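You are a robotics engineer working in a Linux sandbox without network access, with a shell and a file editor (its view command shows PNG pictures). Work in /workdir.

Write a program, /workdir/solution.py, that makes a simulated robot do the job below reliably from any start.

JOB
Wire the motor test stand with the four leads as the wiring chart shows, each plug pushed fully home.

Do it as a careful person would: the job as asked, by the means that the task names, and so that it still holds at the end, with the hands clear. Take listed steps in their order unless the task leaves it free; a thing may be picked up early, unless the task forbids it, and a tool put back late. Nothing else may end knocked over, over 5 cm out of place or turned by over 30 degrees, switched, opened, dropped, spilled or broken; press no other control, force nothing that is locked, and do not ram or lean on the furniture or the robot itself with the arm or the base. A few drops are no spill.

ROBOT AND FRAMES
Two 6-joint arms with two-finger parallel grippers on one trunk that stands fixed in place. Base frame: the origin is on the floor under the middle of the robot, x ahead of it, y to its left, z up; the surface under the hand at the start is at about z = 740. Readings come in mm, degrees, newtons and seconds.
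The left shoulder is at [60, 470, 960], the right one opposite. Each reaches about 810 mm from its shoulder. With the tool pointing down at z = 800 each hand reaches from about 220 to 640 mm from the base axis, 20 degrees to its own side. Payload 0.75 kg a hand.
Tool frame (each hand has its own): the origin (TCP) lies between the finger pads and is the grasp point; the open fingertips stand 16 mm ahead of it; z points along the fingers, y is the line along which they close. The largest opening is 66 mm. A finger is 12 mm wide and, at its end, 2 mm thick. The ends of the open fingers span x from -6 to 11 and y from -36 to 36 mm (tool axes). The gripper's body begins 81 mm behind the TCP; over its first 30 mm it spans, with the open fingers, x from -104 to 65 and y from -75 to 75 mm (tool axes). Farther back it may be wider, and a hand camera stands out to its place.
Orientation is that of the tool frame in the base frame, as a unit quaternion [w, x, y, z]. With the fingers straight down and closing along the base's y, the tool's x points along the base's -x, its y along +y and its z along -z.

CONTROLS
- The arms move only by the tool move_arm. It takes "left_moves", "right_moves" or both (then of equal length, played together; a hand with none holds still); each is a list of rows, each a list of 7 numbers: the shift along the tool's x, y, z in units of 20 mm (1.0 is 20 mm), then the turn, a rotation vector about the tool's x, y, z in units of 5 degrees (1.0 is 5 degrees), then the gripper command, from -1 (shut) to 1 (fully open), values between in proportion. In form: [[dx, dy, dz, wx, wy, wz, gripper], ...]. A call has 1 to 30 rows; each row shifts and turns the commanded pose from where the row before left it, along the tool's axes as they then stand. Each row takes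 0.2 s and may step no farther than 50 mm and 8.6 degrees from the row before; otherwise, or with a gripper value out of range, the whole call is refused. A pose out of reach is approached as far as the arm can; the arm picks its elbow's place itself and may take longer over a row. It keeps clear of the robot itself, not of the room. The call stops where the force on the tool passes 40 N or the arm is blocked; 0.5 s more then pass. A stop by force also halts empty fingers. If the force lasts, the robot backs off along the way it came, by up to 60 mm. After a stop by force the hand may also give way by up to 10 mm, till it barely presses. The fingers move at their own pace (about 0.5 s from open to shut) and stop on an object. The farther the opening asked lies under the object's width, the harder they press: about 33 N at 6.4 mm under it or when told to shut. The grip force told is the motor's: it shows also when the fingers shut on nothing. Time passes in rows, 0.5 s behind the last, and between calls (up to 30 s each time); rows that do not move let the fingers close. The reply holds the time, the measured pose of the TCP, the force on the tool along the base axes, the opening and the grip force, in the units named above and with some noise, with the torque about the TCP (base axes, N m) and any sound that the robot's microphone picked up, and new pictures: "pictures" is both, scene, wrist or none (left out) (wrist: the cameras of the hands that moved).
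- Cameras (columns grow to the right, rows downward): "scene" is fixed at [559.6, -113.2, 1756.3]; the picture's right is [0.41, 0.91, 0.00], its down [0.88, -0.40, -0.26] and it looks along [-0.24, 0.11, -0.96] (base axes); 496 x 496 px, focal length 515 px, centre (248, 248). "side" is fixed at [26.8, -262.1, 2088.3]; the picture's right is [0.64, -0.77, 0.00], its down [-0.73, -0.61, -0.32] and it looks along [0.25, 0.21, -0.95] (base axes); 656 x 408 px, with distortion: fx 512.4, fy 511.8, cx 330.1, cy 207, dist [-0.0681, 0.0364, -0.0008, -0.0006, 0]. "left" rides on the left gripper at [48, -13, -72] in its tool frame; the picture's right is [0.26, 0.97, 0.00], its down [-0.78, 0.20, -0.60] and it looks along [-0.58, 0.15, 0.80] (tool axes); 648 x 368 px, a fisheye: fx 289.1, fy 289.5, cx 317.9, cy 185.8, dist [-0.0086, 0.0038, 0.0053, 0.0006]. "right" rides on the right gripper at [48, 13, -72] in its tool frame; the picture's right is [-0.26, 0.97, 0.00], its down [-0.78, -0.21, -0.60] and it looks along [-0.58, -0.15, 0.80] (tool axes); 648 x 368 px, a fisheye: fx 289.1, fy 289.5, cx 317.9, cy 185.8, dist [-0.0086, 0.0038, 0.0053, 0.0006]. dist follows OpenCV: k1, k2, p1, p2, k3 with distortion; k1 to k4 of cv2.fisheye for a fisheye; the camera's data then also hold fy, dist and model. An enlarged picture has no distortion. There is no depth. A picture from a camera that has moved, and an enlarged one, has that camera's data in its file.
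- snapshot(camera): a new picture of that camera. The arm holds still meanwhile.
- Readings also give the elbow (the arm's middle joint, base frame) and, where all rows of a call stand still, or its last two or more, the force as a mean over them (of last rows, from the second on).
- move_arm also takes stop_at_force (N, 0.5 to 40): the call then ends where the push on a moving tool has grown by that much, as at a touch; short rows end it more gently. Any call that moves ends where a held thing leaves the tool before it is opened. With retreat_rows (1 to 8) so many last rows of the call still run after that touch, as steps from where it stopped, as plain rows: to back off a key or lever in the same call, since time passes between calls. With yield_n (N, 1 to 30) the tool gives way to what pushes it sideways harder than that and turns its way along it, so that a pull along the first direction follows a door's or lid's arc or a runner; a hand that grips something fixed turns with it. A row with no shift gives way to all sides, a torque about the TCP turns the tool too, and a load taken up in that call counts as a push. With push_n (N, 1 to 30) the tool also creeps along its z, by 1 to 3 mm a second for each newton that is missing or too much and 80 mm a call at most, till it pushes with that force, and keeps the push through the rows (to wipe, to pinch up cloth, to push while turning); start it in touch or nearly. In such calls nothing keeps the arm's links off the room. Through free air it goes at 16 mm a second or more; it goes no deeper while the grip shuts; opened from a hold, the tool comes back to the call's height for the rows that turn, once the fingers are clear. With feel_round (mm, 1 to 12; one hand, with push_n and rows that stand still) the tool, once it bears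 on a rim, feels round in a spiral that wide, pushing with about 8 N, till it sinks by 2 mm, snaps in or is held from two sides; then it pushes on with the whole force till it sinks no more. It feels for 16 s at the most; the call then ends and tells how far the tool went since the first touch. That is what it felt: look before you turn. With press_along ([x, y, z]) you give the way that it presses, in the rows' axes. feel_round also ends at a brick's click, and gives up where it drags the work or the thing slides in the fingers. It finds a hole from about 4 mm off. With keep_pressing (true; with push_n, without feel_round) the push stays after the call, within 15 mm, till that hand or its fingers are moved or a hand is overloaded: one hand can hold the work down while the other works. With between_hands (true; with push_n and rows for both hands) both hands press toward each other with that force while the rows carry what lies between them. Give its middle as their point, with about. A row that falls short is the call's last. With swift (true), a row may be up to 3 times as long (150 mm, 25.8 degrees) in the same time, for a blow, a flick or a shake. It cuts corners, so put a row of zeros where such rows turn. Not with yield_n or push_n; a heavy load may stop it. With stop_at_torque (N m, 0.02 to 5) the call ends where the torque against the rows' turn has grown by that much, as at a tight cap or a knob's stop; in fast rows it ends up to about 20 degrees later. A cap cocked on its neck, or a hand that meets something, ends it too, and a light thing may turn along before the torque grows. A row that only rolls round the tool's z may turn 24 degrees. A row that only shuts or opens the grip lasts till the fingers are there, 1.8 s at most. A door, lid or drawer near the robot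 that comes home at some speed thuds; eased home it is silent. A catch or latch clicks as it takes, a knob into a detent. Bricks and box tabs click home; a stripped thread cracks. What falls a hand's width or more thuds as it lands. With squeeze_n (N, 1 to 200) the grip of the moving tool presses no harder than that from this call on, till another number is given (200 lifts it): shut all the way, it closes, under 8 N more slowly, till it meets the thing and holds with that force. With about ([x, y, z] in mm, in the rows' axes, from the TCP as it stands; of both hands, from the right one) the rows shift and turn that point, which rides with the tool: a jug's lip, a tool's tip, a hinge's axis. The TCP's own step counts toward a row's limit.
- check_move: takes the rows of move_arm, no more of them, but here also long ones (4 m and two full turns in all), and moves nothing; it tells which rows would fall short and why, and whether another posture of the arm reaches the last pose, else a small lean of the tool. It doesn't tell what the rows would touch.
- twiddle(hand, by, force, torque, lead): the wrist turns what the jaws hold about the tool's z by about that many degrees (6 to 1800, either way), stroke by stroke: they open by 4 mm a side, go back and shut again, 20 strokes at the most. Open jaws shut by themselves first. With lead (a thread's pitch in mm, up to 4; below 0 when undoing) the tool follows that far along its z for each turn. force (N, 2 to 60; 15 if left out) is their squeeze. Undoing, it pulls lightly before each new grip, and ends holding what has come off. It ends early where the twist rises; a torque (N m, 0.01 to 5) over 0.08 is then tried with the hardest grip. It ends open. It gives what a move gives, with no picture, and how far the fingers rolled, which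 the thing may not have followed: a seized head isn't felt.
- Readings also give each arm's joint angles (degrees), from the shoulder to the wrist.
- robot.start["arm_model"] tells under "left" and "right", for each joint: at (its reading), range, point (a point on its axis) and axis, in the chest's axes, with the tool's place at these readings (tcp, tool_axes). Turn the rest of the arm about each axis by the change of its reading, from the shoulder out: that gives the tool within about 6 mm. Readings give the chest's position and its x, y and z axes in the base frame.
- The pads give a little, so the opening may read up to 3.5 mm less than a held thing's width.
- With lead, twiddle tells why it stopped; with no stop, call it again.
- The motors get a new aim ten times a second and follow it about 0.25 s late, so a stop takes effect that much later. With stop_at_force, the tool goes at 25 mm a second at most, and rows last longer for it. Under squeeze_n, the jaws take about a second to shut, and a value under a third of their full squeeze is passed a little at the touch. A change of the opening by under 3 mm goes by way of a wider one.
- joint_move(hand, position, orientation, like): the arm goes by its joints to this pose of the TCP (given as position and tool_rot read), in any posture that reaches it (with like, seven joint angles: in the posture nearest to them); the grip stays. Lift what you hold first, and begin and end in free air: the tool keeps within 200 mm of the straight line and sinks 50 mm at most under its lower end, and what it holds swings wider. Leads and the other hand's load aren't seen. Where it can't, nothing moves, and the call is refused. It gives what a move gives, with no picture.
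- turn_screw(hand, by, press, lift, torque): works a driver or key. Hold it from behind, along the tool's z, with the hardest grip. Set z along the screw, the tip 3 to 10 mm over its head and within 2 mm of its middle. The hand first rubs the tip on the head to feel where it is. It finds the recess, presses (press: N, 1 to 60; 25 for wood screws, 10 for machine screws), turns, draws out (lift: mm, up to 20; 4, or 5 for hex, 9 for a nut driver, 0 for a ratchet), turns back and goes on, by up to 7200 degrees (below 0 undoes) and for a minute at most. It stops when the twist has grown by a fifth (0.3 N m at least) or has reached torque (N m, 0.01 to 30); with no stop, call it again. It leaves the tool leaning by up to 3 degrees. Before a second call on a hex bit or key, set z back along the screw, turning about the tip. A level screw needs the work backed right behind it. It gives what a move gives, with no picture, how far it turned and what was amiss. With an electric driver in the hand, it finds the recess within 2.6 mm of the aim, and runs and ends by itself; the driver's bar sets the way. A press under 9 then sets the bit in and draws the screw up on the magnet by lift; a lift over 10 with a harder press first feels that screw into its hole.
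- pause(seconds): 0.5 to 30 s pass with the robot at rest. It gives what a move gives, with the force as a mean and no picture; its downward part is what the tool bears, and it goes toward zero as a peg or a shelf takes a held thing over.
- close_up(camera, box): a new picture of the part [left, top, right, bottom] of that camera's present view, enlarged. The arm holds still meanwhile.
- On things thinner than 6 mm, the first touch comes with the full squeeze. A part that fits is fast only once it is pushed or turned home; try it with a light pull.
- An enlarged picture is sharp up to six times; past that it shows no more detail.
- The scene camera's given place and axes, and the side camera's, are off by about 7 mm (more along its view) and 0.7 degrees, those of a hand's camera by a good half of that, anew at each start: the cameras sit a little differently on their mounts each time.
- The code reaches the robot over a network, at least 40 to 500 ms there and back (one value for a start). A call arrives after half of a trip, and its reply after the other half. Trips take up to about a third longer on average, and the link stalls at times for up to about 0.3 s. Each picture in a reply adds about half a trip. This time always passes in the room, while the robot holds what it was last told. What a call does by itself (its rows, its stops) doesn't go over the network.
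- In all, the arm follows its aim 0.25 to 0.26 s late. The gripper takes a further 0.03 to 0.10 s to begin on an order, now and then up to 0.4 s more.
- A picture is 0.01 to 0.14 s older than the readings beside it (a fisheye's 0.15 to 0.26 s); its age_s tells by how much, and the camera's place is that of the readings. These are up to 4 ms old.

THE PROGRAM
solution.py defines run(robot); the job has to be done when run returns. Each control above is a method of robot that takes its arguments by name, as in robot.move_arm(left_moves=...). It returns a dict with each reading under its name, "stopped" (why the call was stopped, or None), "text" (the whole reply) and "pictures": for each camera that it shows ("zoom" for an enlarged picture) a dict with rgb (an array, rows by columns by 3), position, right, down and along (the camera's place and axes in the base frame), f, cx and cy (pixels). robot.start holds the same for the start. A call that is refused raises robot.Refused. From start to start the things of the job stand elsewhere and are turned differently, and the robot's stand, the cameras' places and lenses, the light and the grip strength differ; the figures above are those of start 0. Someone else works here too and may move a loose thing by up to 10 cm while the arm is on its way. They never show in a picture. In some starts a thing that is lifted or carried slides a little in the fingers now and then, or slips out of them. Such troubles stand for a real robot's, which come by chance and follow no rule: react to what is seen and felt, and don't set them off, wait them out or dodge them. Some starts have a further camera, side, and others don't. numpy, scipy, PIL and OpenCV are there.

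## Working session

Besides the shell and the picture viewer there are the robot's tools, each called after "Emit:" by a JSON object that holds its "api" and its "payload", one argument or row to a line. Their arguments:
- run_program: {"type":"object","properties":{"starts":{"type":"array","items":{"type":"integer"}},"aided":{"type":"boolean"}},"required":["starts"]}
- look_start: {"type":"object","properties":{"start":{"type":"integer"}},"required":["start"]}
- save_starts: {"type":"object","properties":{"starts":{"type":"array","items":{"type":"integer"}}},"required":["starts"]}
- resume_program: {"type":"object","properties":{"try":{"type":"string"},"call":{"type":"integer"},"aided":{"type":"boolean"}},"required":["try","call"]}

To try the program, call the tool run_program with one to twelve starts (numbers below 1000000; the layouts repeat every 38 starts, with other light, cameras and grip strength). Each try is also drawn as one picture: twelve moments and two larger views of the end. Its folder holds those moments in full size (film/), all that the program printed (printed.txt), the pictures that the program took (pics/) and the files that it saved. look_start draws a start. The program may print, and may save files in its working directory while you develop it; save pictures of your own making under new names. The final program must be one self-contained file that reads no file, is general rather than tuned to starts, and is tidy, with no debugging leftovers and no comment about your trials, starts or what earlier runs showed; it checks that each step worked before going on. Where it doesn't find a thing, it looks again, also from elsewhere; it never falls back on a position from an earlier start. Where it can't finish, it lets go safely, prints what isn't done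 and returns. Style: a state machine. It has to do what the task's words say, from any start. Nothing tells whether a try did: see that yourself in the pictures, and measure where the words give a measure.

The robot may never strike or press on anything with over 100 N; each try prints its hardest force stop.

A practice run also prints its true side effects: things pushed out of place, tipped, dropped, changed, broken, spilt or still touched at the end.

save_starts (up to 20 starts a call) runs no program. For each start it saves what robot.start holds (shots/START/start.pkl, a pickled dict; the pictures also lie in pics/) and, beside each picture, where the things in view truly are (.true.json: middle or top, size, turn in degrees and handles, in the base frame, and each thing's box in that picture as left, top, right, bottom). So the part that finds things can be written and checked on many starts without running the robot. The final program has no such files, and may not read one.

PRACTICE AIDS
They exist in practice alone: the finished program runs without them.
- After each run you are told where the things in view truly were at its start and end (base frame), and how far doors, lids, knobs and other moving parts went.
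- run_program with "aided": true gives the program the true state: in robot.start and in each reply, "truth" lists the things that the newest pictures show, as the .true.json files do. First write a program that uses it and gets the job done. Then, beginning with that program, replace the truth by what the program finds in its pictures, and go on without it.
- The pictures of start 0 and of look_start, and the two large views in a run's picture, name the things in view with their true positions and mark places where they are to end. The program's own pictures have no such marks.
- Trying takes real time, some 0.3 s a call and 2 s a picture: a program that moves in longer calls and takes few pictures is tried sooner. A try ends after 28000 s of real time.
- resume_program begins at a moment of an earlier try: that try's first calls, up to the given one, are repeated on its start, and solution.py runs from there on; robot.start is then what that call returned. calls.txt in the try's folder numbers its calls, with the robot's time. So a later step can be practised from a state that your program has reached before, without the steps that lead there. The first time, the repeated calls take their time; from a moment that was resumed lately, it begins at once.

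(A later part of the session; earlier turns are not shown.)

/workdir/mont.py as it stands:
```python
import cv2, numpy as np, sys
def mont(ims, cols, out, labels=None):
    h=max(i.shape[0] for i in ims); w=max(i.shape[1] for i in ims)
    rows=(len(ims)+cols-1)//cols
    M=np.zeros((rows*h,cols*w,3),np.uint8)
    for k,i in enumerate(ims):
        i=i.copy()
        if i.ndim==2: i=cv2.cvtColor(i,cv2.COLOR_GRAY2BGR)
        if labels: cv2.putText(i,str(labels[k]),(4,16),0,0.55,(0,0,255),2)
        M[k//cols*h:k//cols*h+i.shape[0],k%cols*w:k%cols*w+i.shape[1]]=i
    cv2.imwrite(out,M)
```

View /workdir/v/a.png

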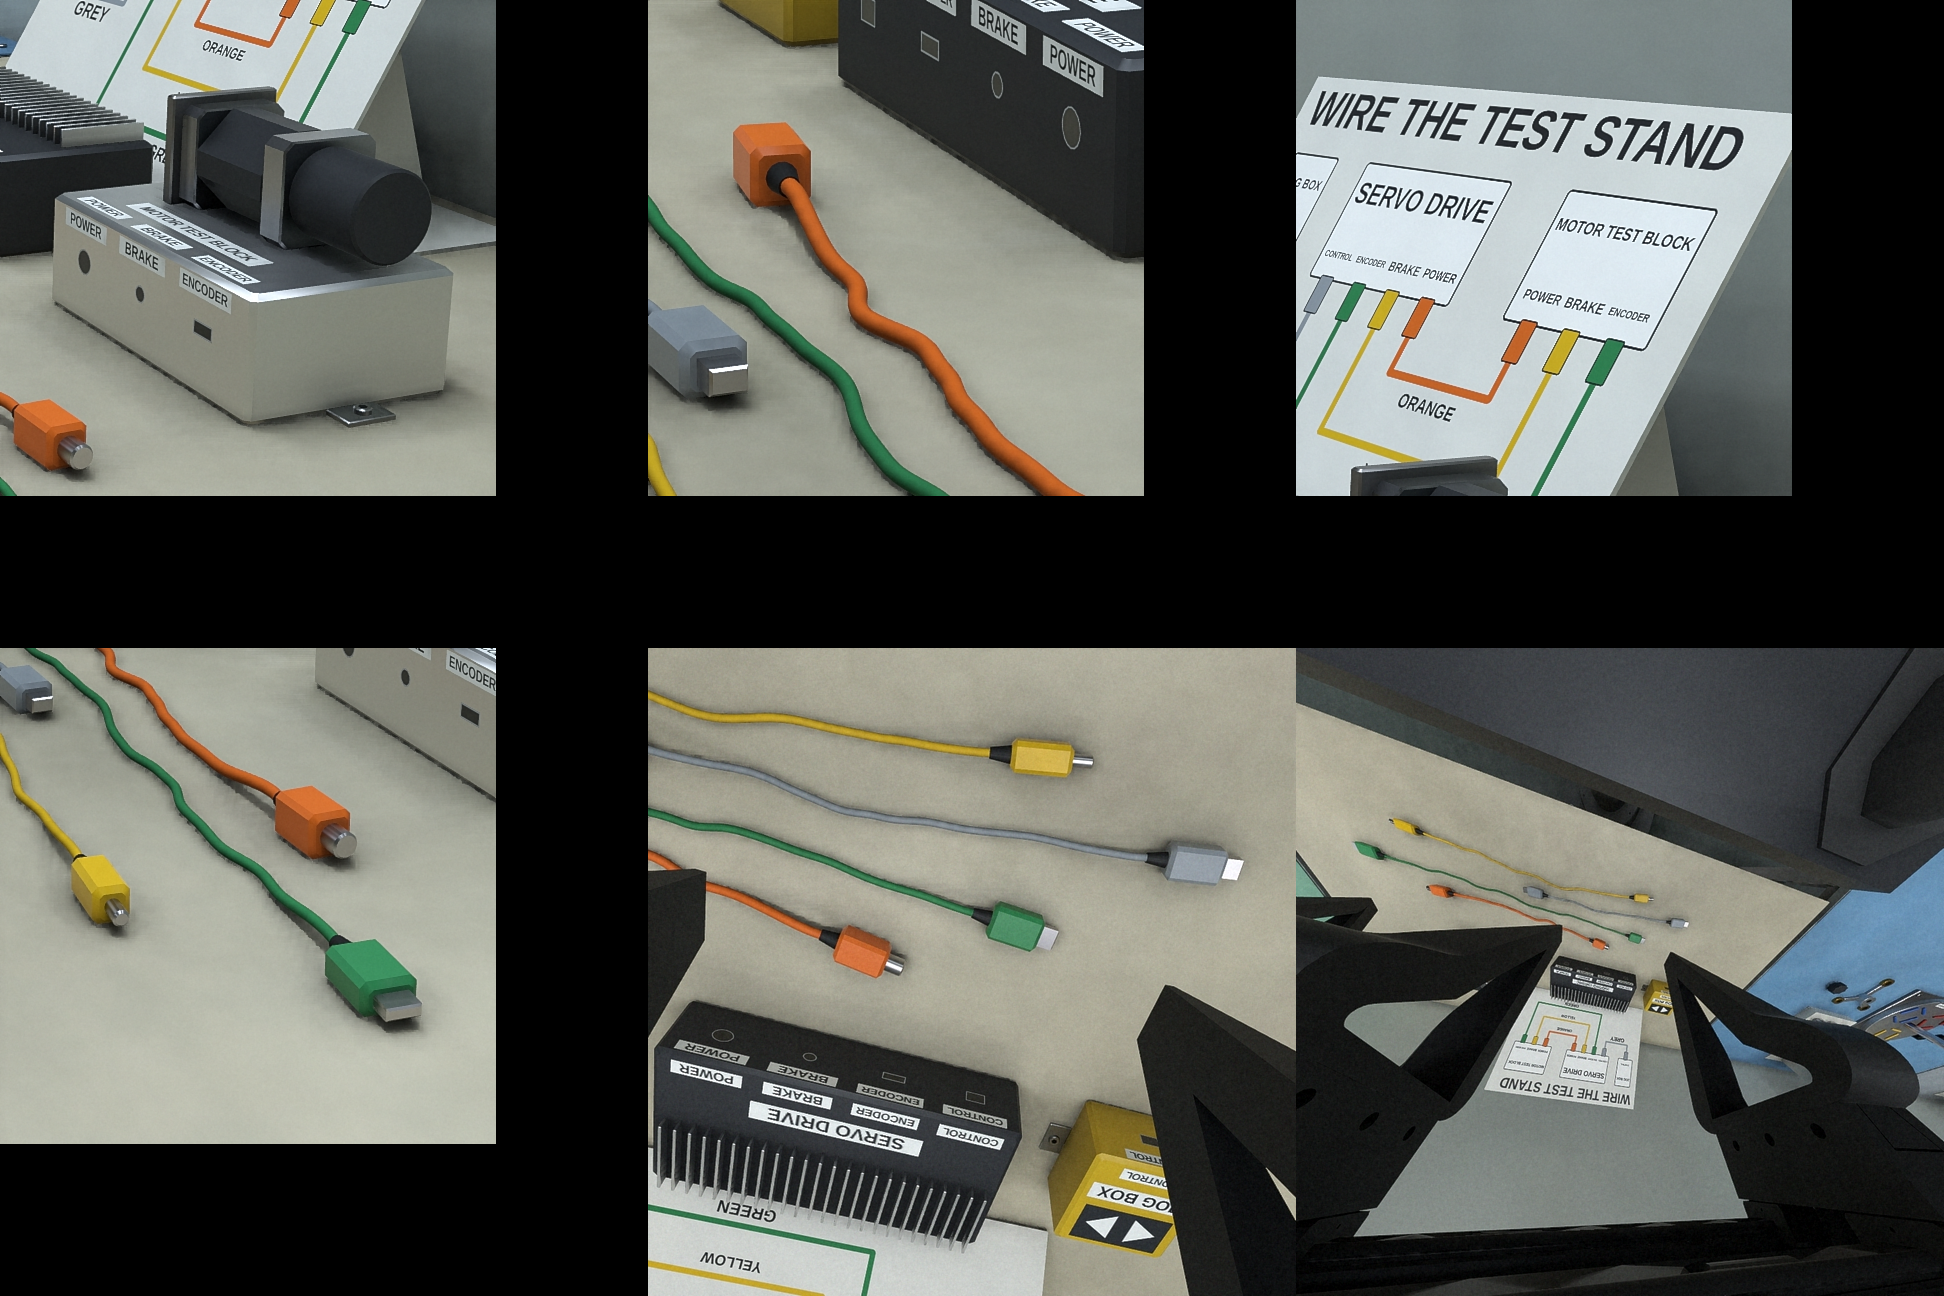

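View /workdir/runs/003_start9/film.png

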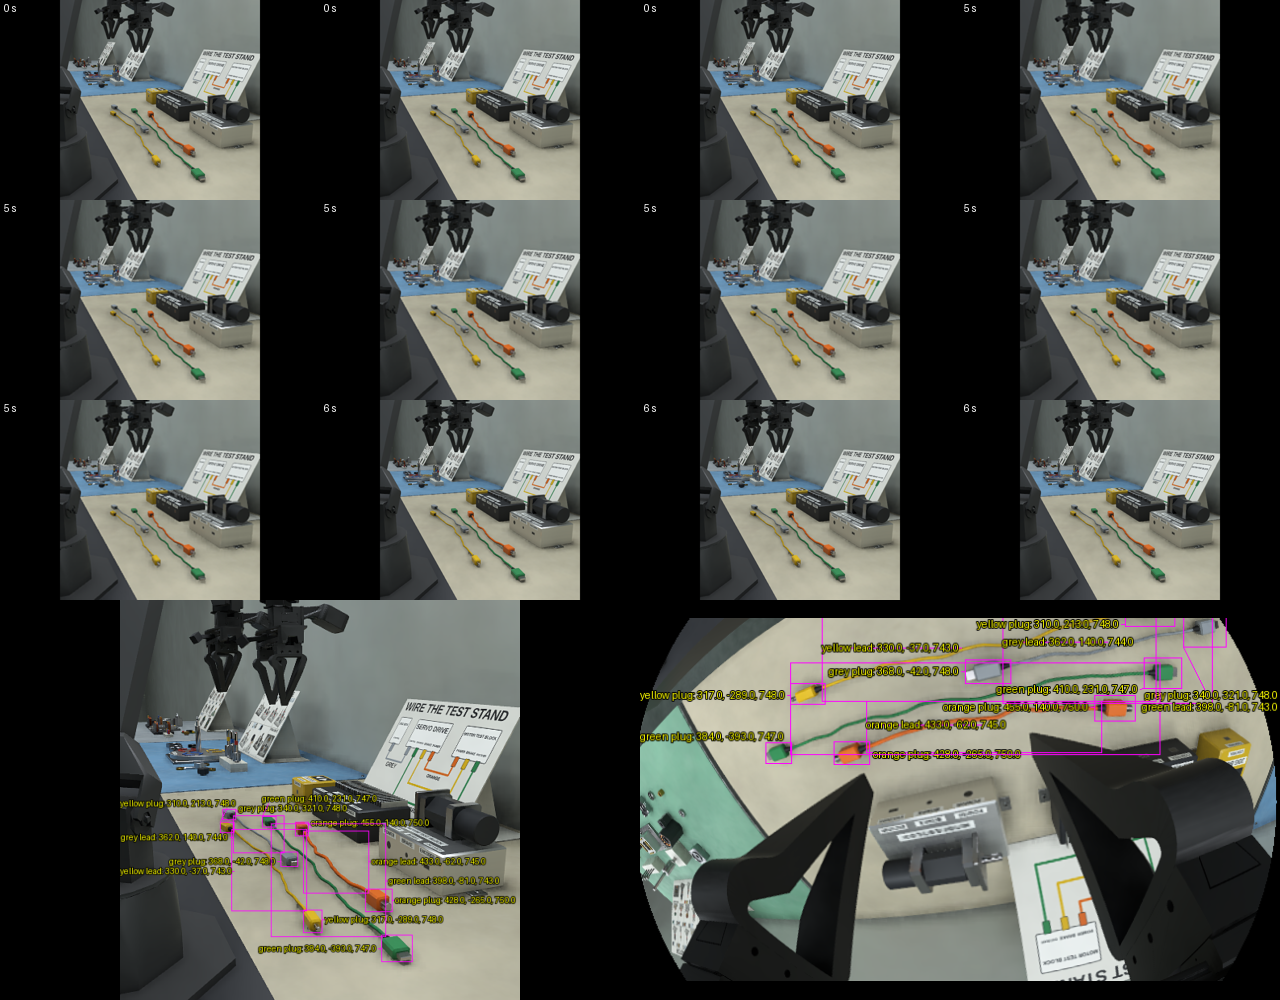

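```bash
cd /workdir; cat > base.py <<'E'
import numpy as np, time, pickle, os, sys
import cv2
from scipy.spatial.transform import Rotation as Rot
np.set_printoptions(precision=2,suppress=True,linewidth=160)
def q2R(q): return Rot.from_quat([q[1],q[2],q[3],q[0]]).as_matrix()
def rv(v): return Rot.from_rotvec(v,degrees=True).as_matrix()
def lg(R): return Rot.from_matrix(R).as_rotvec(degrees=True)
DOWN=np.array([[-1.,0,0],[0,1,0],[0,0,-1]])
def ori(yaw,tilt=0): return rv([0,0,yaw])@rv([0,-tilt,0])@DOWN
class Arm:
    def __init__(s,robot,side):
        s.robot=robot; s.side=side; s.read(robot.start); s.cp=s.p.copy(); s.cR=s.R.copy(); s.g=1.0; s.log=[]
    def read(s,r):
        s.r=r; s.p=np.array(r[s.side+'_position'],float); s.R=q2R(r[s.side+'_tool_rot']); s.F=np.array(r[s.side+'_contact_force']); s.q=np.array(r[s.side+'_joint angles'])
    def rows(s,p,R,step=25,astep=7,g=None,hold=0):
        if g is not None: s.g=g
        w=lg(s.cR.T@R); n=int(max(1,np.ceil(np.linalg.norm(p-s.cp)/step),np.ceil(np.linalg.norm(w)/astep)))
        rows=[]
        for i in range(n):
            Ri=s.cR@rv(w*i/n)
            rows.append([*(Ri.T@(p-s.cp)/n/20),*(w/n/5),s.g])
        rows+= [[0,0,0,0,0,0,s.g]]*hold
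        return [[float(x) for x in r] for r in rows]
    def go(s,p,R=None,step=25,astep=7,g=None,hold=0,**kw):
        p=np.array(p,float); R=s.cR if R is None else R
        rows=s.rows(p,R,step,astep,g,hold)
        for i in range(0,len(rows),30):
            r=s.robot.move_arm(**{s.side+'_moves':rows[i:i+30]},**kw)
        s.cp=p; s.cR=R; s.read(r)
        print(s.side,'cmd',p,'err',s.p-p,lg(s.R@R.T),'F',s.F,'q',s.q,'w',r[s.side+'_gripper_width'],r['stopped'],'t',r['clock'])
        return r
    def zoom(s,box,tag=''):
        r=s.robot.close_up(camera=s.side,box=box)
        z=r['pictures']['zoom']; LOG.append(dict(z,tag=tag,side=s.side,p=s.p.copy(),R=s.R.copy(),q=s.q.copy(),cp=s.cp.copy(),cR=s.cR.copy(),truth=r.get('truth'),w=s.r[s.side+'_gripper_width']))
        return z
LOG=[]
def save(): pickle.dump(LOG,open('log.pkl','wb'))
E
cat base.py > solution.py; cat >> solution.py <<'E'
def run(robot):
    print(os.getcwd(), os.path.exists('/workdir/base.py'))
    L=Arm(robot,'left'); R=Arm(robot,'right')
    print(L.p,R.p)
    R.go([330,-250,950],ori(0))
    L.go([330,150,950],ori(0))
    L.zoom([140,0,510,368])
    L.go([330,150,950],ori(0),hold=2)
    L.go([330,150,950],ori(0),hold=2)
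    L.go([400,150,850],ori(0))
    L.zoom([140,0,510,368])
    L.go([400,150,850],ori(0,30))
    L.zoom([140,0,510,368])
    L.go([420,150,810],ori(0,45))
    L.zoom([140,0,510,368])
    L.go([440,320,810],ori(0,45))
    L.zoom([140,0,510,368])
    L.go([470,150,800],ori(0,0))
    L.zoom([140,0,510,368])
    L.go([470,150,800],ori(0,0),g=-0.35)
    L.zoom([140,0,510,368])
    L.go([470,150,800],ori(0,0),g=-1)
    L.zoom([140,0,510,368])
    for k in range(6): L.go(L.cp+[1,0,0])
    for k in range(6): L.go(L.cp+[-1,0,0])
    for k in range(6): L.go(L.cp+[0,1,0])
    for k in range(6): L.go(L.cp+[0,-1,0])
    for k in range(6): L.go(L.cp+[0,0,1])
    for k in range(6): L.go(L.cp+[0,0,-1])
    R.go([420,-150,810],ori(0,45))
    R.zoom([140,0,510,368])
    R.go([460,-150,800],ori(0,0))
    R.zoom([140,0,510,368])
    robot.close_up(camera='scene',box=[150,100,450,400])
    save()
E
```

```text
(no output)
```

Emit:
{"api": "run_program", "payload": {
  "starts": [9]
}}

```text
start 9: the program ran to its end; ended at 68 s after 60 calls; force stops 0; side effects: none; picture: runs/004_start9/film.png
truly, at the start (base frame, mm): orange lead middle [433.0, -62.0, 745.0]; orange plug middle [455.0, 140.0, 750.0], turned -8.0 degrees; orange plug middle [428.0, -265.0, 750.0], turned -177.0 degrees; grey lead middle [362.0, 140.0, 744.0]; grey plug middle [340.0, 321.0, 748.0], turned 10.0 degrees; grey plug middle [368.0, -42.0, 748.0], turned -179.0 degrees; yellow lead middle [330.0, -37.0, 743.0]; yellow plug middle [310.0, 213.0, 748.0], turned 11.0 degrees; yellow plug middle [317.0, -289.0, 748.0], turned 176.0 degrees; green lead middle [398.0, -81.0, 743.0]; green plug middle [410.0, 231.0, 747.0], turned -2.0 degrees; green plug middle [384.0, -393.0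, 747.0], turned 177.0 degrees
truly, at the end (base frame, mm): orange lead middle [433.0, -62.0, 745.0]; orange plug middle [455.0, 140.0, 750.0], turned -8.0 degrees; orange plug middle [428.0, -265.0, 750.0], turned -177.0 degrees; grey lead middle [362.0, 140.0, 744.0]; grey plug middle [340.0, 321.0, 748.0], turned 10.0 degrees; grey plug middle [368.0, -42.0, 748.0], turned -179.0 degrees; yellow lead middle [330.0, -37.0, 743.0]; yellow plug middle [310.0, 213.0, 748.0], turned 11.0 degrees; yellow plug middle [317.0, -289.0, 748.0], turned 176.0 degrees; green lead middle [398.0, -81.0, 743.0]; green plug middle [410.0, 231.0, 747.0], turned -2.0 degrees; green plug middle [384.0, -393.0, 747.0], turned 177.0 degrees; wiring chart middle [778.0, 140.0, 873.0], turned -89.0 degrees
.11 0.92 0.11] F [ 4.3 -3.3 -2.5] q [37.7 44.7  0.  72.7  0.6 63.4 37.5] w 0.0 None t 46.0
left cmd [470. 152. 800.] err [-2.1  0.4 -6.4] [0.11 0.92 0.11] F [-3.6  2.6 -2. ] q [37.7 44.7  0.  72.7  0.6 63.5 37.5] w 0.0 None t 47.1
left cmd [470. 151. 800.] err [-2.2  1.4 -6.1] [0.11 1.03 0.11] F [-4.5  2.6 -1.7] q [37.7 44.7  0.  72.7  0.6 63.5 37.5] w 0.0 None t 48.1
left cmd [470. 150. 800.] err [-2.3  2.4 -5.8] [0.11 1.03 0.11] F [-4.8  4.5 -2.2] q [37.7 44.7  0.  72.6  0.6 63.6 37.5] w 0.0 None t 49.2
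left cmd [470. 150. 801.] err [-2.5  2.4 -6.6] [0.23 1.03 0.11] F [-2.5  2.4 -2.8] q [37.7 44.7  0.  72.6  0.6 63.7 37.5] w 0.0 None t 50.2
left cmd [470. 150. 802.] err [-2.3  2.5 -6.9] [0.23 1.15 0.11] F [-5.9  4.4 -1.9] q [37.7 44.7  0.  72.4  0.6 63.9 37.6] w 0.0 None t 51.3
left cmd [470. 150. 803.] err [-2.2  2.3 -7.7] [0.23 1.03 0.11] F [-1.3  1.1 -2.4] q [37.7 44.6  0.  72.4  0.6 63.9 37.6] w 0.0 None t 52.3
left cmd [470. 150. 804.] err [-2.6  2.6 -8.5] [0.34 1.03 0.11] F [-1.7  1.2 -2.5] q [37.7 44.6  0.  72.4  0.6 64.1 37.6] w 0.0 None t 53.3
left cmd [470. 150. 805.] err [-2.5  2.2 -8.4] [0.34 1.15 0.11] F [-3.5  3.8 -2.6] q [37.7 44.6  0.  72.2  0.6 64.4 37.6] w 0.0 None t 54.4
left cmd [470. 150. 806.] err [-2.5  2.1 -9.1] [0.34 1.15 0.11] F [ 4.1 -3.8 -4. ] q [37.7 44.6  0.  72.2  0.6 64.4 37.6] w 0.0 None t 55.4
left cmd [470. 150. 805.] err [-2.4  2.  -7.9] [0.34 1.15 0.11] F [ 4.3 -2.9 -3.9] q [37.7 44.6  0.  72.2  0.6 64.4 37.6] w 0.0 None t 56.5
left cmd [470. 150. 804.] err [-2.1  1.8 -6.9] [0.23 1.03 0.11] F [ 3.5 -1.7 -1.8] q [37.8 44.6  0.  72.2  0.6 64.3 37.6] w 0.0 None t 57.5
left cmd [470. 150. 803.] err [-1.7  1.4 -5.7] [0.11 1.03 0.11] F [-0.4  0.8 -1.6] q [37.8 44.6  0.  72.2  0.6 64.1 37.6] w 0.0 None t 58.6
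left cmd [470. 150. 802.] err [-1.2  0.9 -4.7] [0.   0.8  0.11] F [ 1.  -1.2 -0.7] q [37.8 44.5  0.  72.2  0.6 63.9 37.6] w 0.0 None t 59.6
left cmd [470. 150. 801.] err [-1.2  0.8 -3.6] [0.   0.8  0.11] F [-3.4  2.7  0.5] q [37.8 44.5  0.  72.2  0.6 63.9 37.6] w 0.0 None t 60.6
left cmd [470. 150. 800.] err [-0.9  0.5 -2.6] [-0.11  0.69  0.11] F [-3.1  3.4  1.4] q [37.8 44.5  0.  72.1  0.6 63.8 37.6] w 0.0 None t 61.7
right cmd [ 420. -150.  810.] err [-1.4 -2.   3.5] [ 0.33  0.59 -0.49] F [-4.4 -7.1  3.1] q [ 55.5  29.6   0.  112.  -76.8  36.4 120.6] w 66.0 None t 64.1
right cmd [ 460. -150.  800.] err [-3.4  1.   2. ] [ 0.23 -0.23 -0.11] F [-10.2  -8.    1.3] q [38.9 41.9  0.  76.2  0.1 61.6 38.9] w 66.0 None t 66.8
```

```bash
cd /workdir; cat runs/004_start9/printed.txt | head -40; ls runs/004_start9; python3 -c "
from mont import *
import glob
f=sorted(glob.glob('runs/004_start9/pics/*zoom.png'))
mont([cv2.imread(k) for k in f[:6]],3,'v/a.png')
mont([cv2.imread(k) for k in f[6:]],3,'v/b.png')
"
```

```text
/workdir/runs/004_start9 True
[ 310.   171.3 1073.9] [ 344.6  -73.6 1036.2]
right cmd [ 330. -250.  950.] err [-0.1  2.7 -0.7] [0.34 0.11 0.  ] F [7.9 6.1 1.1] q [ 39.3   2.    0.  109.2   0.4  68.7  39.2] w 66.0 None t 2.4
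left cmd [330. 150. 950.] err [ 0.2 -3.1  6.8] [-0.34 -0.34 -0.11] F [ 0.8 -1.8  4.1] q [50.1 14.1  0.  91.4  0.  74.1 50. ] w 66.0 None t 4.4
left cmd [330. 150. 950.] err [ 0.3 -3.2  6.1] [-0.34 -0.34 -0.11] F [ 0.4 -0.7  3.7] q [50.1 14.1  0.  91.5  0.  74.  50. ] w 66.0 None t 6.4
left cmd [330. 150. 950.] err [ 0.3 -3.   5.8] [-0.23 -0.34 -0.11] F [ 0.4 -2.6  3.1] q [50.1 14.1  0.  91.5  0.  74.  50. ] w 66.0 None t 7.8
left cmd [400. 150. 850.] err [-4.2  0.9  1.9] [ 0.34  0.34 -0.23] F [-8.4  6.3  0.7] q [43.5 29.5  0.  88.4  0.  62.6 43.4] w 66.0 None t 9.7
left cmd [400. 150. 850.] err [ 2.3  0.9 -4.4] [0.38 0.68 0.34] F [ 7.  -7.1 -3. ] q [ 52.7  23.2   0.  106.7 -39.2  38.6  81.6] w 66.0 None t 12.2
left cmd [420. 150. 810.] err [ 4.7 -1.6  5.7] [-0.73 -0.03  0.57] F [ 2.  -1.1  4. ] q [ 55.2  30.1   0.  110.8 -77.2  36.4 120.5] w 66.0 None t 14.2
left cmd [440. 320. 810.] err [-0.9 -3.8 -2.9] [-0.26  0.44  0.02] F [ 4.7 -5.  -5.4] q [  32.7   19.9    0.   135.3 -122.2   26.5  149.9] w 66.0 None t 17.0
left cmd [470. 150. 800.] err [0.4 1.4 1. ] [-0.11  0.11  0.34] F [-9.3  8.   3.1] q [37.7 43.9  0.  72.6  0.2 63.5 38. ] w 66.0 None t 20.0
left cmd [470. 150. 800.] err [-0.3  0.7  1.2] [-0.23  0.57  0.11] F [-8.8  6.9  1.9] q [37.7 44.2  0.  72.1  0.5 64.1 37.6] w 21.0 None t 22.1
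left cmd [470. 150. 800.] err [0.5 0.1 1.1] [-0.34  0.46  0.11] F [-3.4  2.3  1.4] q [37.7 44.2  0.  72.1  0.5 63.8 37.6] w 0.0 None t 23.8
left cmd [471. 150. 800.] err [-0.5  0.1  1. ] [-0.34  0.46  0.11] F [-2.8  3.   1.4] q [37.7 44.2  0.  72.1  0.6 63.8 37.6] w 0.0 None t 25.4
left cmd [472. 150. 800.] err [-1.4  0.   1. ] [-0.34  0.46  0.11] F [-8.2  7.   1.7] q [37.7 44.2  0.  72.1  0.6 63.8 37.6] w 0.0 None t 26.4
left cmd [473. 150. 800.] err [-2.3 -0.2  1.1] [-0.34  0.46  0.11] F [-10.9   8.2   1.8] q [37.8 44.3  0.  71.9  0.6 64.  37.6] w 0.0 None t 27.5
left cmd [474. 150. 800.] err [-2.9 -0.5  1.9] [-0.34  0.46  0.11] F [-11.7   8.2   1.5] q [37.8 44.3  0.  71.6  0.6 64.3 37.6] w 0.0 None t 28.5
left cmd [475. 150. 800.] err [-2.6 -1.4  1.9] [-0.34  0.46  0.11] F [-11.    8.3   2.5] q [37.7 44.6  0.  71.1  0.6 64.5 37.6] w 0.0 None t 29.5
left cmd [476. 150. 800.] err [-3.  -2.   1.5] [-0.34  0.46  0.11] F [-11.2   7.3   1.3] q [37.7 44.8  0.  70.7  0.6 64.6 37.6] w 0.0 None t 30.5
left cmd [475. 150. 800.] err [-1.9 -2.   1.5] [-0.34  0.46  0.11] F [-8.1  6.2  1.2] q [37.7 44.8  0.  70.7  0.6 64.6 37.6] w 0.0 None t 31.5
left cmd [474. 150. 800.] err [-0.7 -2.   1.5] [-0.34  0.46  0.11] F [-3.7  3.8  1.6] q [37.7 44.9  0.  70.7  0.6 64.6 37.6] w 0.0 None t 32.5
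left cmd [473. 150. 800.] err [ 0.7 -2.1  1.4] [-0.34  0.23  0.11] F [ 1.2 -0.3  1.8] q [37.7 44.9  0.  70.7  0.6 64.4 37.6] w 0.0 None t 33.6
left cmd [472. 150. 800.] err [ 1.  -1.7  0. ] [-0.34  0.23  0.11] F [ 4.1 -3.4  0.6] q [37.7 44.8  0.  71.   0.6 64.2 37.5] w 0.0 None t 34.7
left cmd [471. 150. 800.] err [ 1.7 -1.5 -0.5] [-0.34  0.46  0.11] F [ 6.8 -5.2 -0.4] q [37.7 44.8  0.  71.1  0.6 64.2 37.5] w 0.0 None t 35.7
left cmd [470. 150. 800.] err [ 1.8 -0.7 -1.6] [-0.23  0.46  0.11] F [ 7.1 -4.6 -0.8] q [37.7 44.8  0.  71.4  0.6 64.  37.6] w 0.0 None t 36.7
left cmd [470. 151. 800.] err [ 0.  -0.4 -4.1] [-0.11  0.69  0.11] F [ 7.8 -7.  -1.9] q [37.7 44.8  0.  72.   0.6 63.7 37.6] w 0.0 None t 37.8
left cmd [470. 152. 800.] err [-0.2 -1.3 -4.3] [-0.11  0.69  0.11] F [ 8.4 -6.9 -2. ] q [37.7 44.8  0.  72.   0.6 63.7 37.6] w 0.0 None t 38.8
left cmd [470. 153. 800.] err [-0.3 -2.3 -4.3] [-0.11  0.69  0.11] F [ 8.2 -6.7 -2.3] q [37.7 44.8  0.  72.   0.6 63.7 37.6] w 0.0 None t 39.8
left cmd [470. 154. 800.] err [-1.1 -2.9 -4.8] [0.   0.8  0.11] F [ 9.3 -7.7 -2.1] q [37.7 44.8  0.  72.2  0.6 63.6 37.6] w 0.0 None t 40.8
left cmd [470. 155. 800.] err [-2.1 -2.8 -6.8] [0.11 0.92 0.11] F [10.5 -8.6 -3.4] q [37.7 44.7  0.  72.7  0.6 63.5 37.6] w 0.0 None t 41.9
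left cmd [470. 156. 800.] err [-2.  -3.9 -6.8] [0.11 0.92 0.11] F [ 9.3 -8.4 -3.1] q [37.7 44.7  0.  72.7  0.6 63.4 37.6] w 0.0 None t 42.9
left cmd [470. 155. 800.] err [-2.  -2.8 -6.7] [0.11 0.92 0.11] F [ 8.4 -7.3 -2.3] q [37.7 44.7  0.  72.7  0.6 63.4 37.6] w 0.0 None t 44.0
left cmd [470. 154. 800.] err [-2.  -1.7 -6.6] [0.11 0.92 0.11] F [ 5.8 -4.8 -3.6] q [37.7 44.7  0.  72.7  0.6 63.4 37.5] w 0.0 None t 45.0
left cmd [470. 153. 800.] err [-2.  -0.7 -6.5] [0.11 0.92 0.11] F [ 4.3 -3.3 -2.5] q [37.7 44.7  0.  72.7  0.6 63.4 37.5] w 0.0 None t 46.0
left cmd [470. 152. 800.] err [-2.1  0.4 -6.4] [0.11 0.92 0.11] F [-3.6  2.6 -2. ] q [37.7 44.7  0.  72.7  0.6 63.5 37.5] w 0.0 None t 47.1
left cmd [470. 151. 800.] err [-2.2  1.4 -6.1] [0.11 1.03 0.11] F [-4.5  2.6 -1.7] q [37.7 44.7  0.  72.7  0.6 63.5 37.5] w 0.0 None t 48.1
left cmd [470. 150. 800.] err [-2.3  2.4 -5.8] [0.11 1.03 0.11] F [-4.8  4.5 -2.2] q [37.7 44.7  0.  72.6  0.6 63.6 37.5] w 0.0 None t 49.2
left cmd [470. 150. 801.] err [-2.5  2.4 -6.6] [0.23 1.03 0.11] F [-2.5  2.4 -2.8] q [37.7 44.7  0.  72.6  0.6 63.7 37.5] w 0.0 None t 50.2
left cmd [470. 150. 802.] err [-2.3  2.5 -6.9] [0.23 1.15 0.11] F [-5.9  4.4 -1.9] q [37.7 44.7  0.  72.4  0.6 63.9 37.6] w 0.0 None t 51.3
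left cmd [470. 150. 803.] err [-2.2  2.3 -7.7] [0.23 1.03 0.11] F [-1.3  1.1 -2.4] q [37.7 44.6  0.  72.4  0.6 63.9 37.6] w 0.0 None t 52.3
calls.txt
film
film.png
log.pkl
pics
printed.txt
solution.py
```

View /workdir/v/a.png

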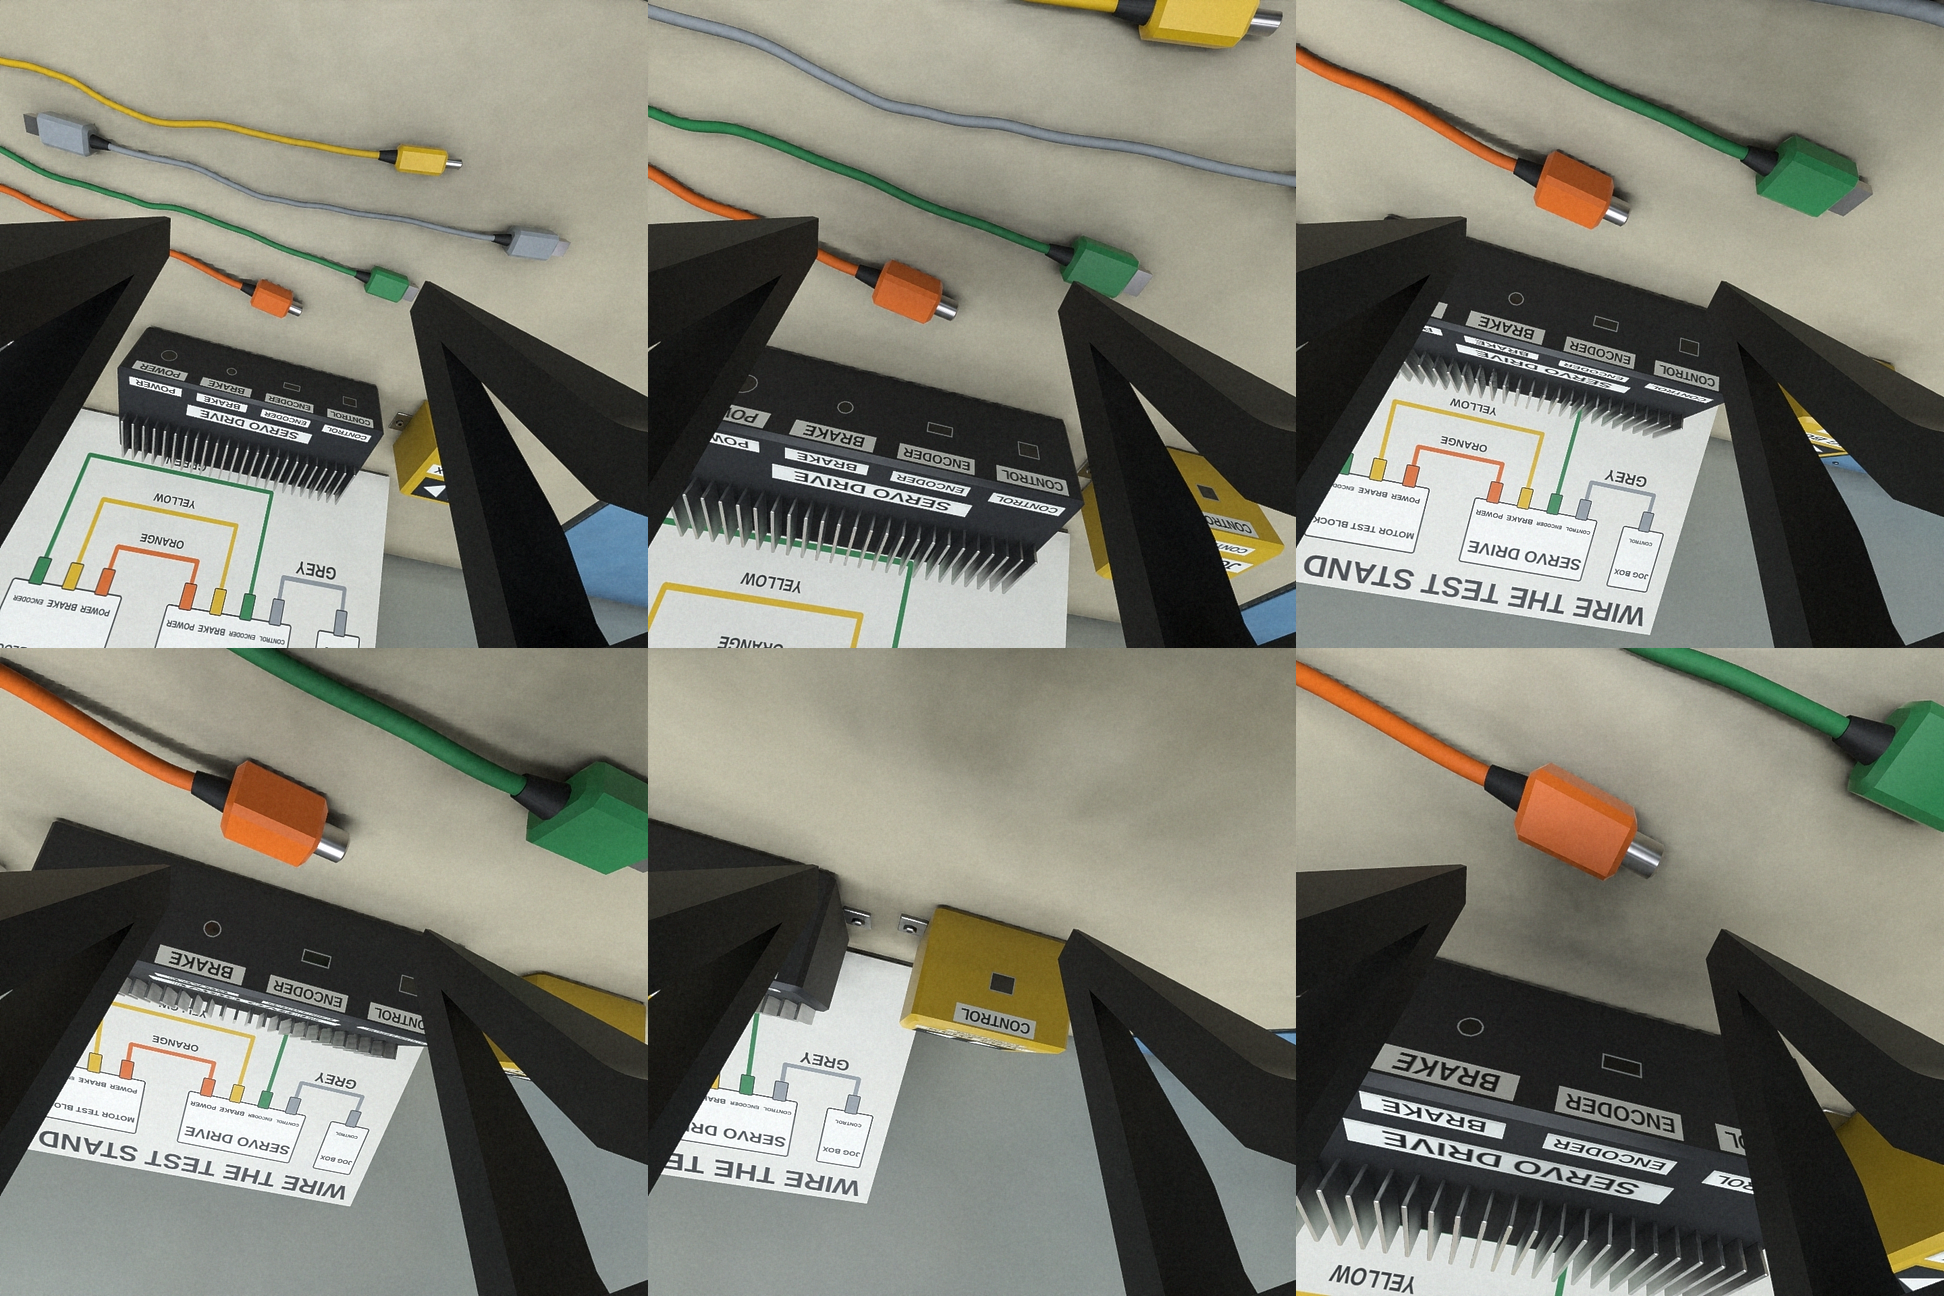

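View /workdir/v/b.png

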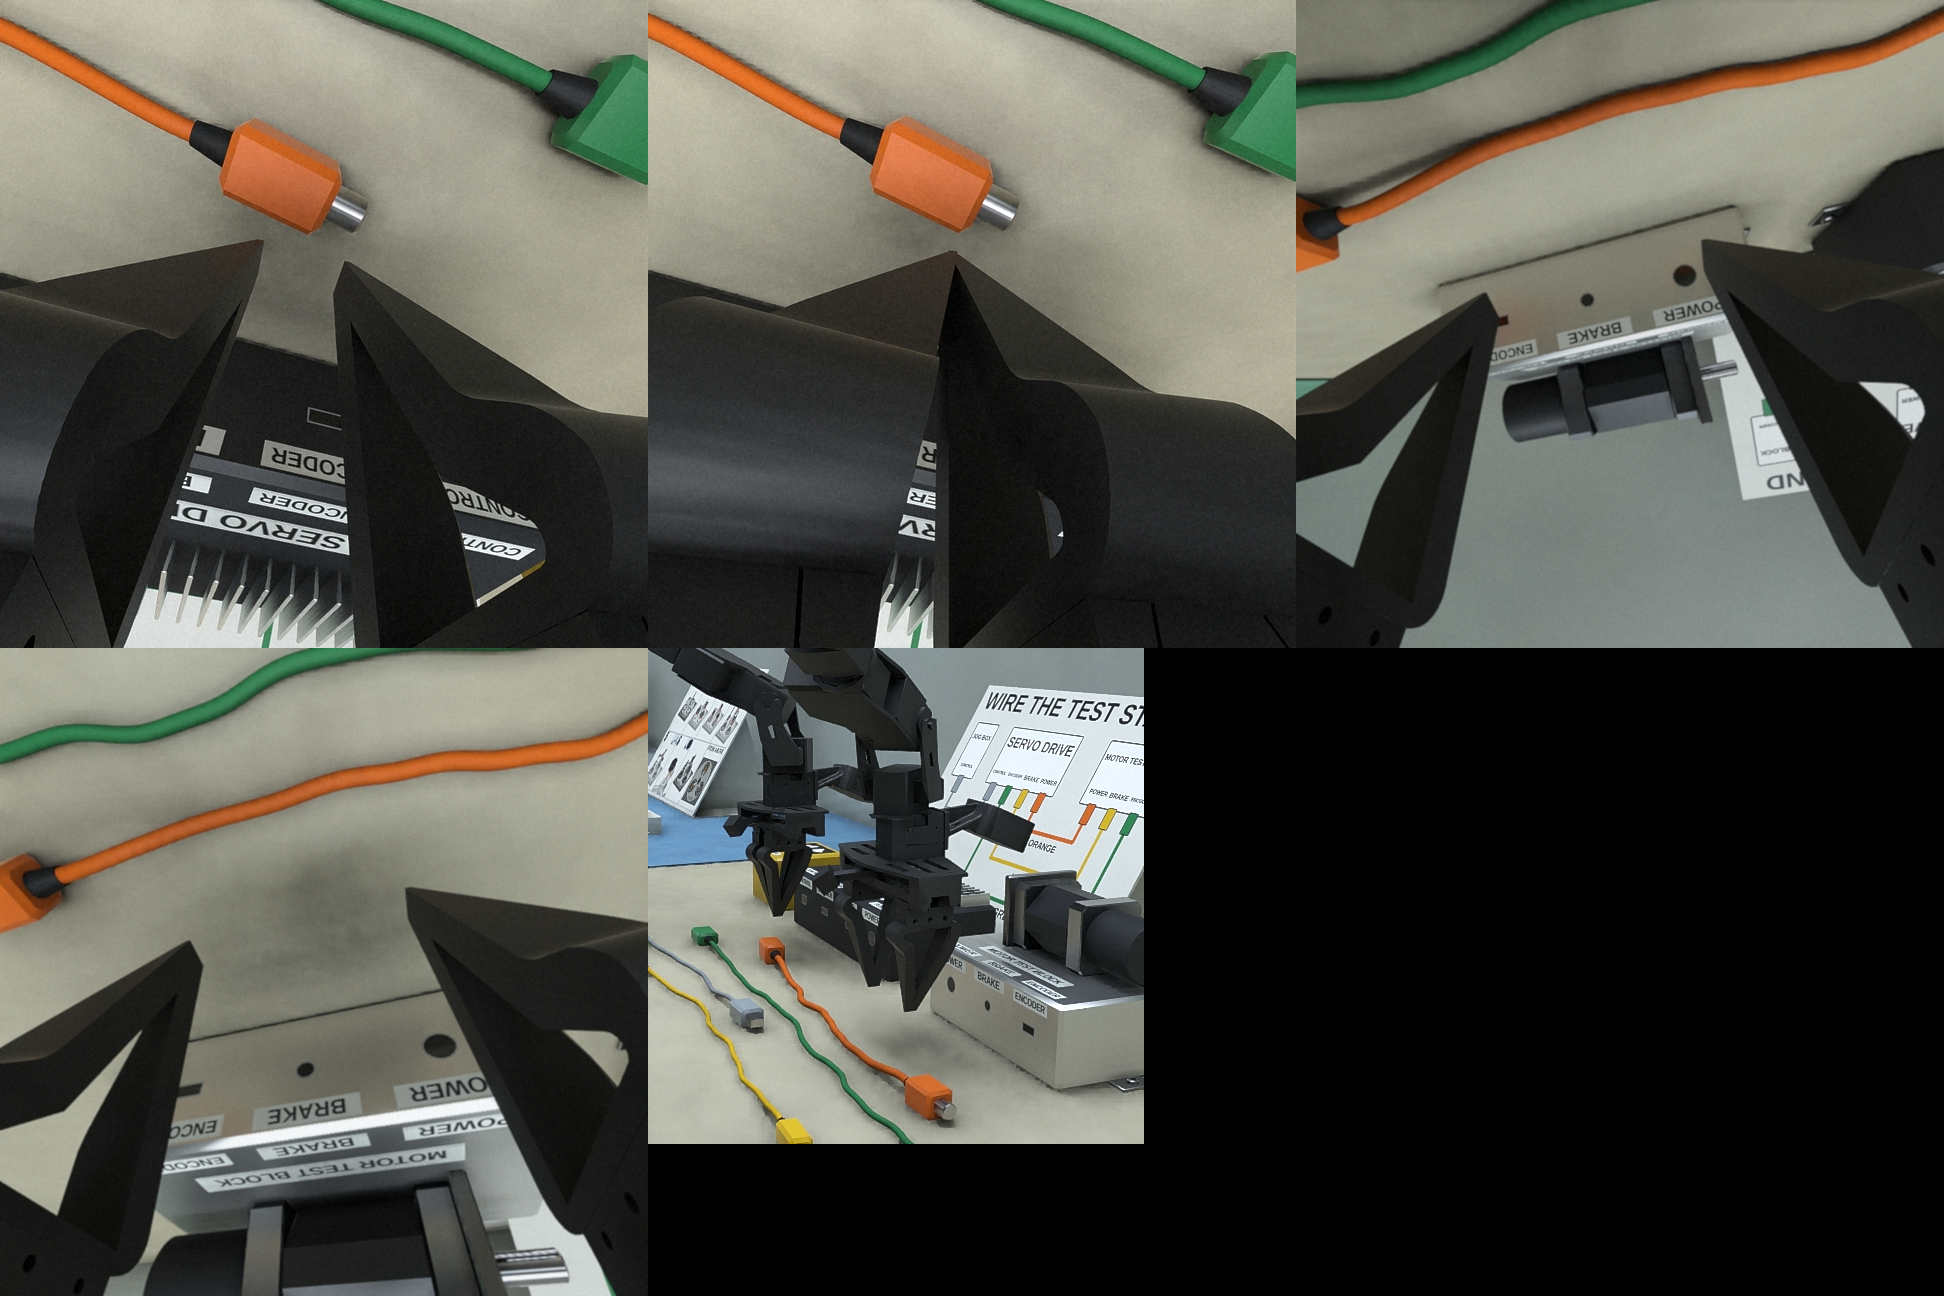

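```bash
cd /workdir; cat >> base.py <<'E'
def camR(c): return np.array([c['right'],c['down'],c['along']]).T
class Eye:
    def __init__(s,arm):
        c=arm.robot.start['pictures'][arm.side]; s.c=c; s.arm=arm
        s.R=arm.R.T@camR(c); s.t=arm.R.T@(c['position']-arm.p)
    def px(s,P):
        a=s.arm; X=((np.array(P,float)-a.p)@a.R-s.t)@s.R
        r=np.hypot(X[:,0],X[:,1]); th=np.arctan2(r,X[:,2]); k=s.c['dist']
        td=th*(1+k[0]*th**2+k[1]*th**4+k[2]*th**6+k[3]*th**8)
        return np.c_[s.c['f']*td*X[:,0]/r+s.c['cx'],s.c['fy']*td*X[:,1]/r+s.c['cy']]
    def look(s,p,rad,tag=''):
        P=np.array(p)+rad*np.r_[np.eye(3),-np.eye(3)]
        u=s.px(P); lo=np.clip(u.min(0),0,[640,360]); hi=np.clip(u.max(0),8,[648,368])
        return s.arm.zoom([int(lo[0]),int(lo[1]),int(hi[0]),int(hi[1])],tag)
E
cat base.py > solution.py; cat >> solution.py <<'E'
def run(robot):
    L=Arm(robot,'left'); R=Arm(robot,'right'); EL=Eye(L); ER=Eye(R)
    T=robot.start['truth']
    R.go([330,-300,950],ori(0))
    L.go([330,150,950],ori(0))
    # wide views
    for p,o in [([380,150,950],ori(0,20)),([400,30,930],ori(0,30)),([400,280,930],ori(0,30)),([400,250,900],ori(-30,35)),([400,50,900],ori(30,35)),([430,140,860],ori(0,50))]:
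        L.go(p,o,hold=2); L.zoom([170,0,470,260],'wide')
    L.go([440,330,840],ori(0,55),hold=2); EL.look([560,330,770],70,'jog')
    L.go([440,380,860],ori(-30,45),hold=2); EL.look([560,330,770],70,'jog')
    L.go([480,310,900],ori(20,25),hold=2); EL.look([560,330,770],70,'jog')
    L.go([400,250,900],ori(0,0))
    for t in T:
        if 'plug' in t['name'] and t['centre'][1]>100:
            c=np.array(t['centre'])
            for yaw,tilt in [(0,15),(80,25),(-70,25)]:
                o=ori(yaw,tilt)
                L.go(c+o@[-22,0,-75],o,hold=2); EL.look(c,42,t['name'])
    L.go([330,300,950],ori(0))
    for p,o in [([380,-150,950],ori(0,20)),([400,-30,930],ori(0,30)),([400,-250,900],ori(30,35)),([400,-20,900],ori(-30,35)),([430,-120,860],ori(0,50))]:
        R.go(p,o,hold=2); R.zoom([170,0,470,260],'wide')
    R.go([380,-200,900],ori(0))
    L.go([380,120,880],ori(0))
    R.go([380,-60,930],ori(90,40),hold=2); ER.look([380,120,920],110,'hand')
    L.go([380,120,880],ori(80),g=-0.35,hold=3);ER.look([380,120,920],110,'hand')
    robot.close_up(camera='scene',box=[130,130,330,330])
    save()
E
```

```text
(no output)
```

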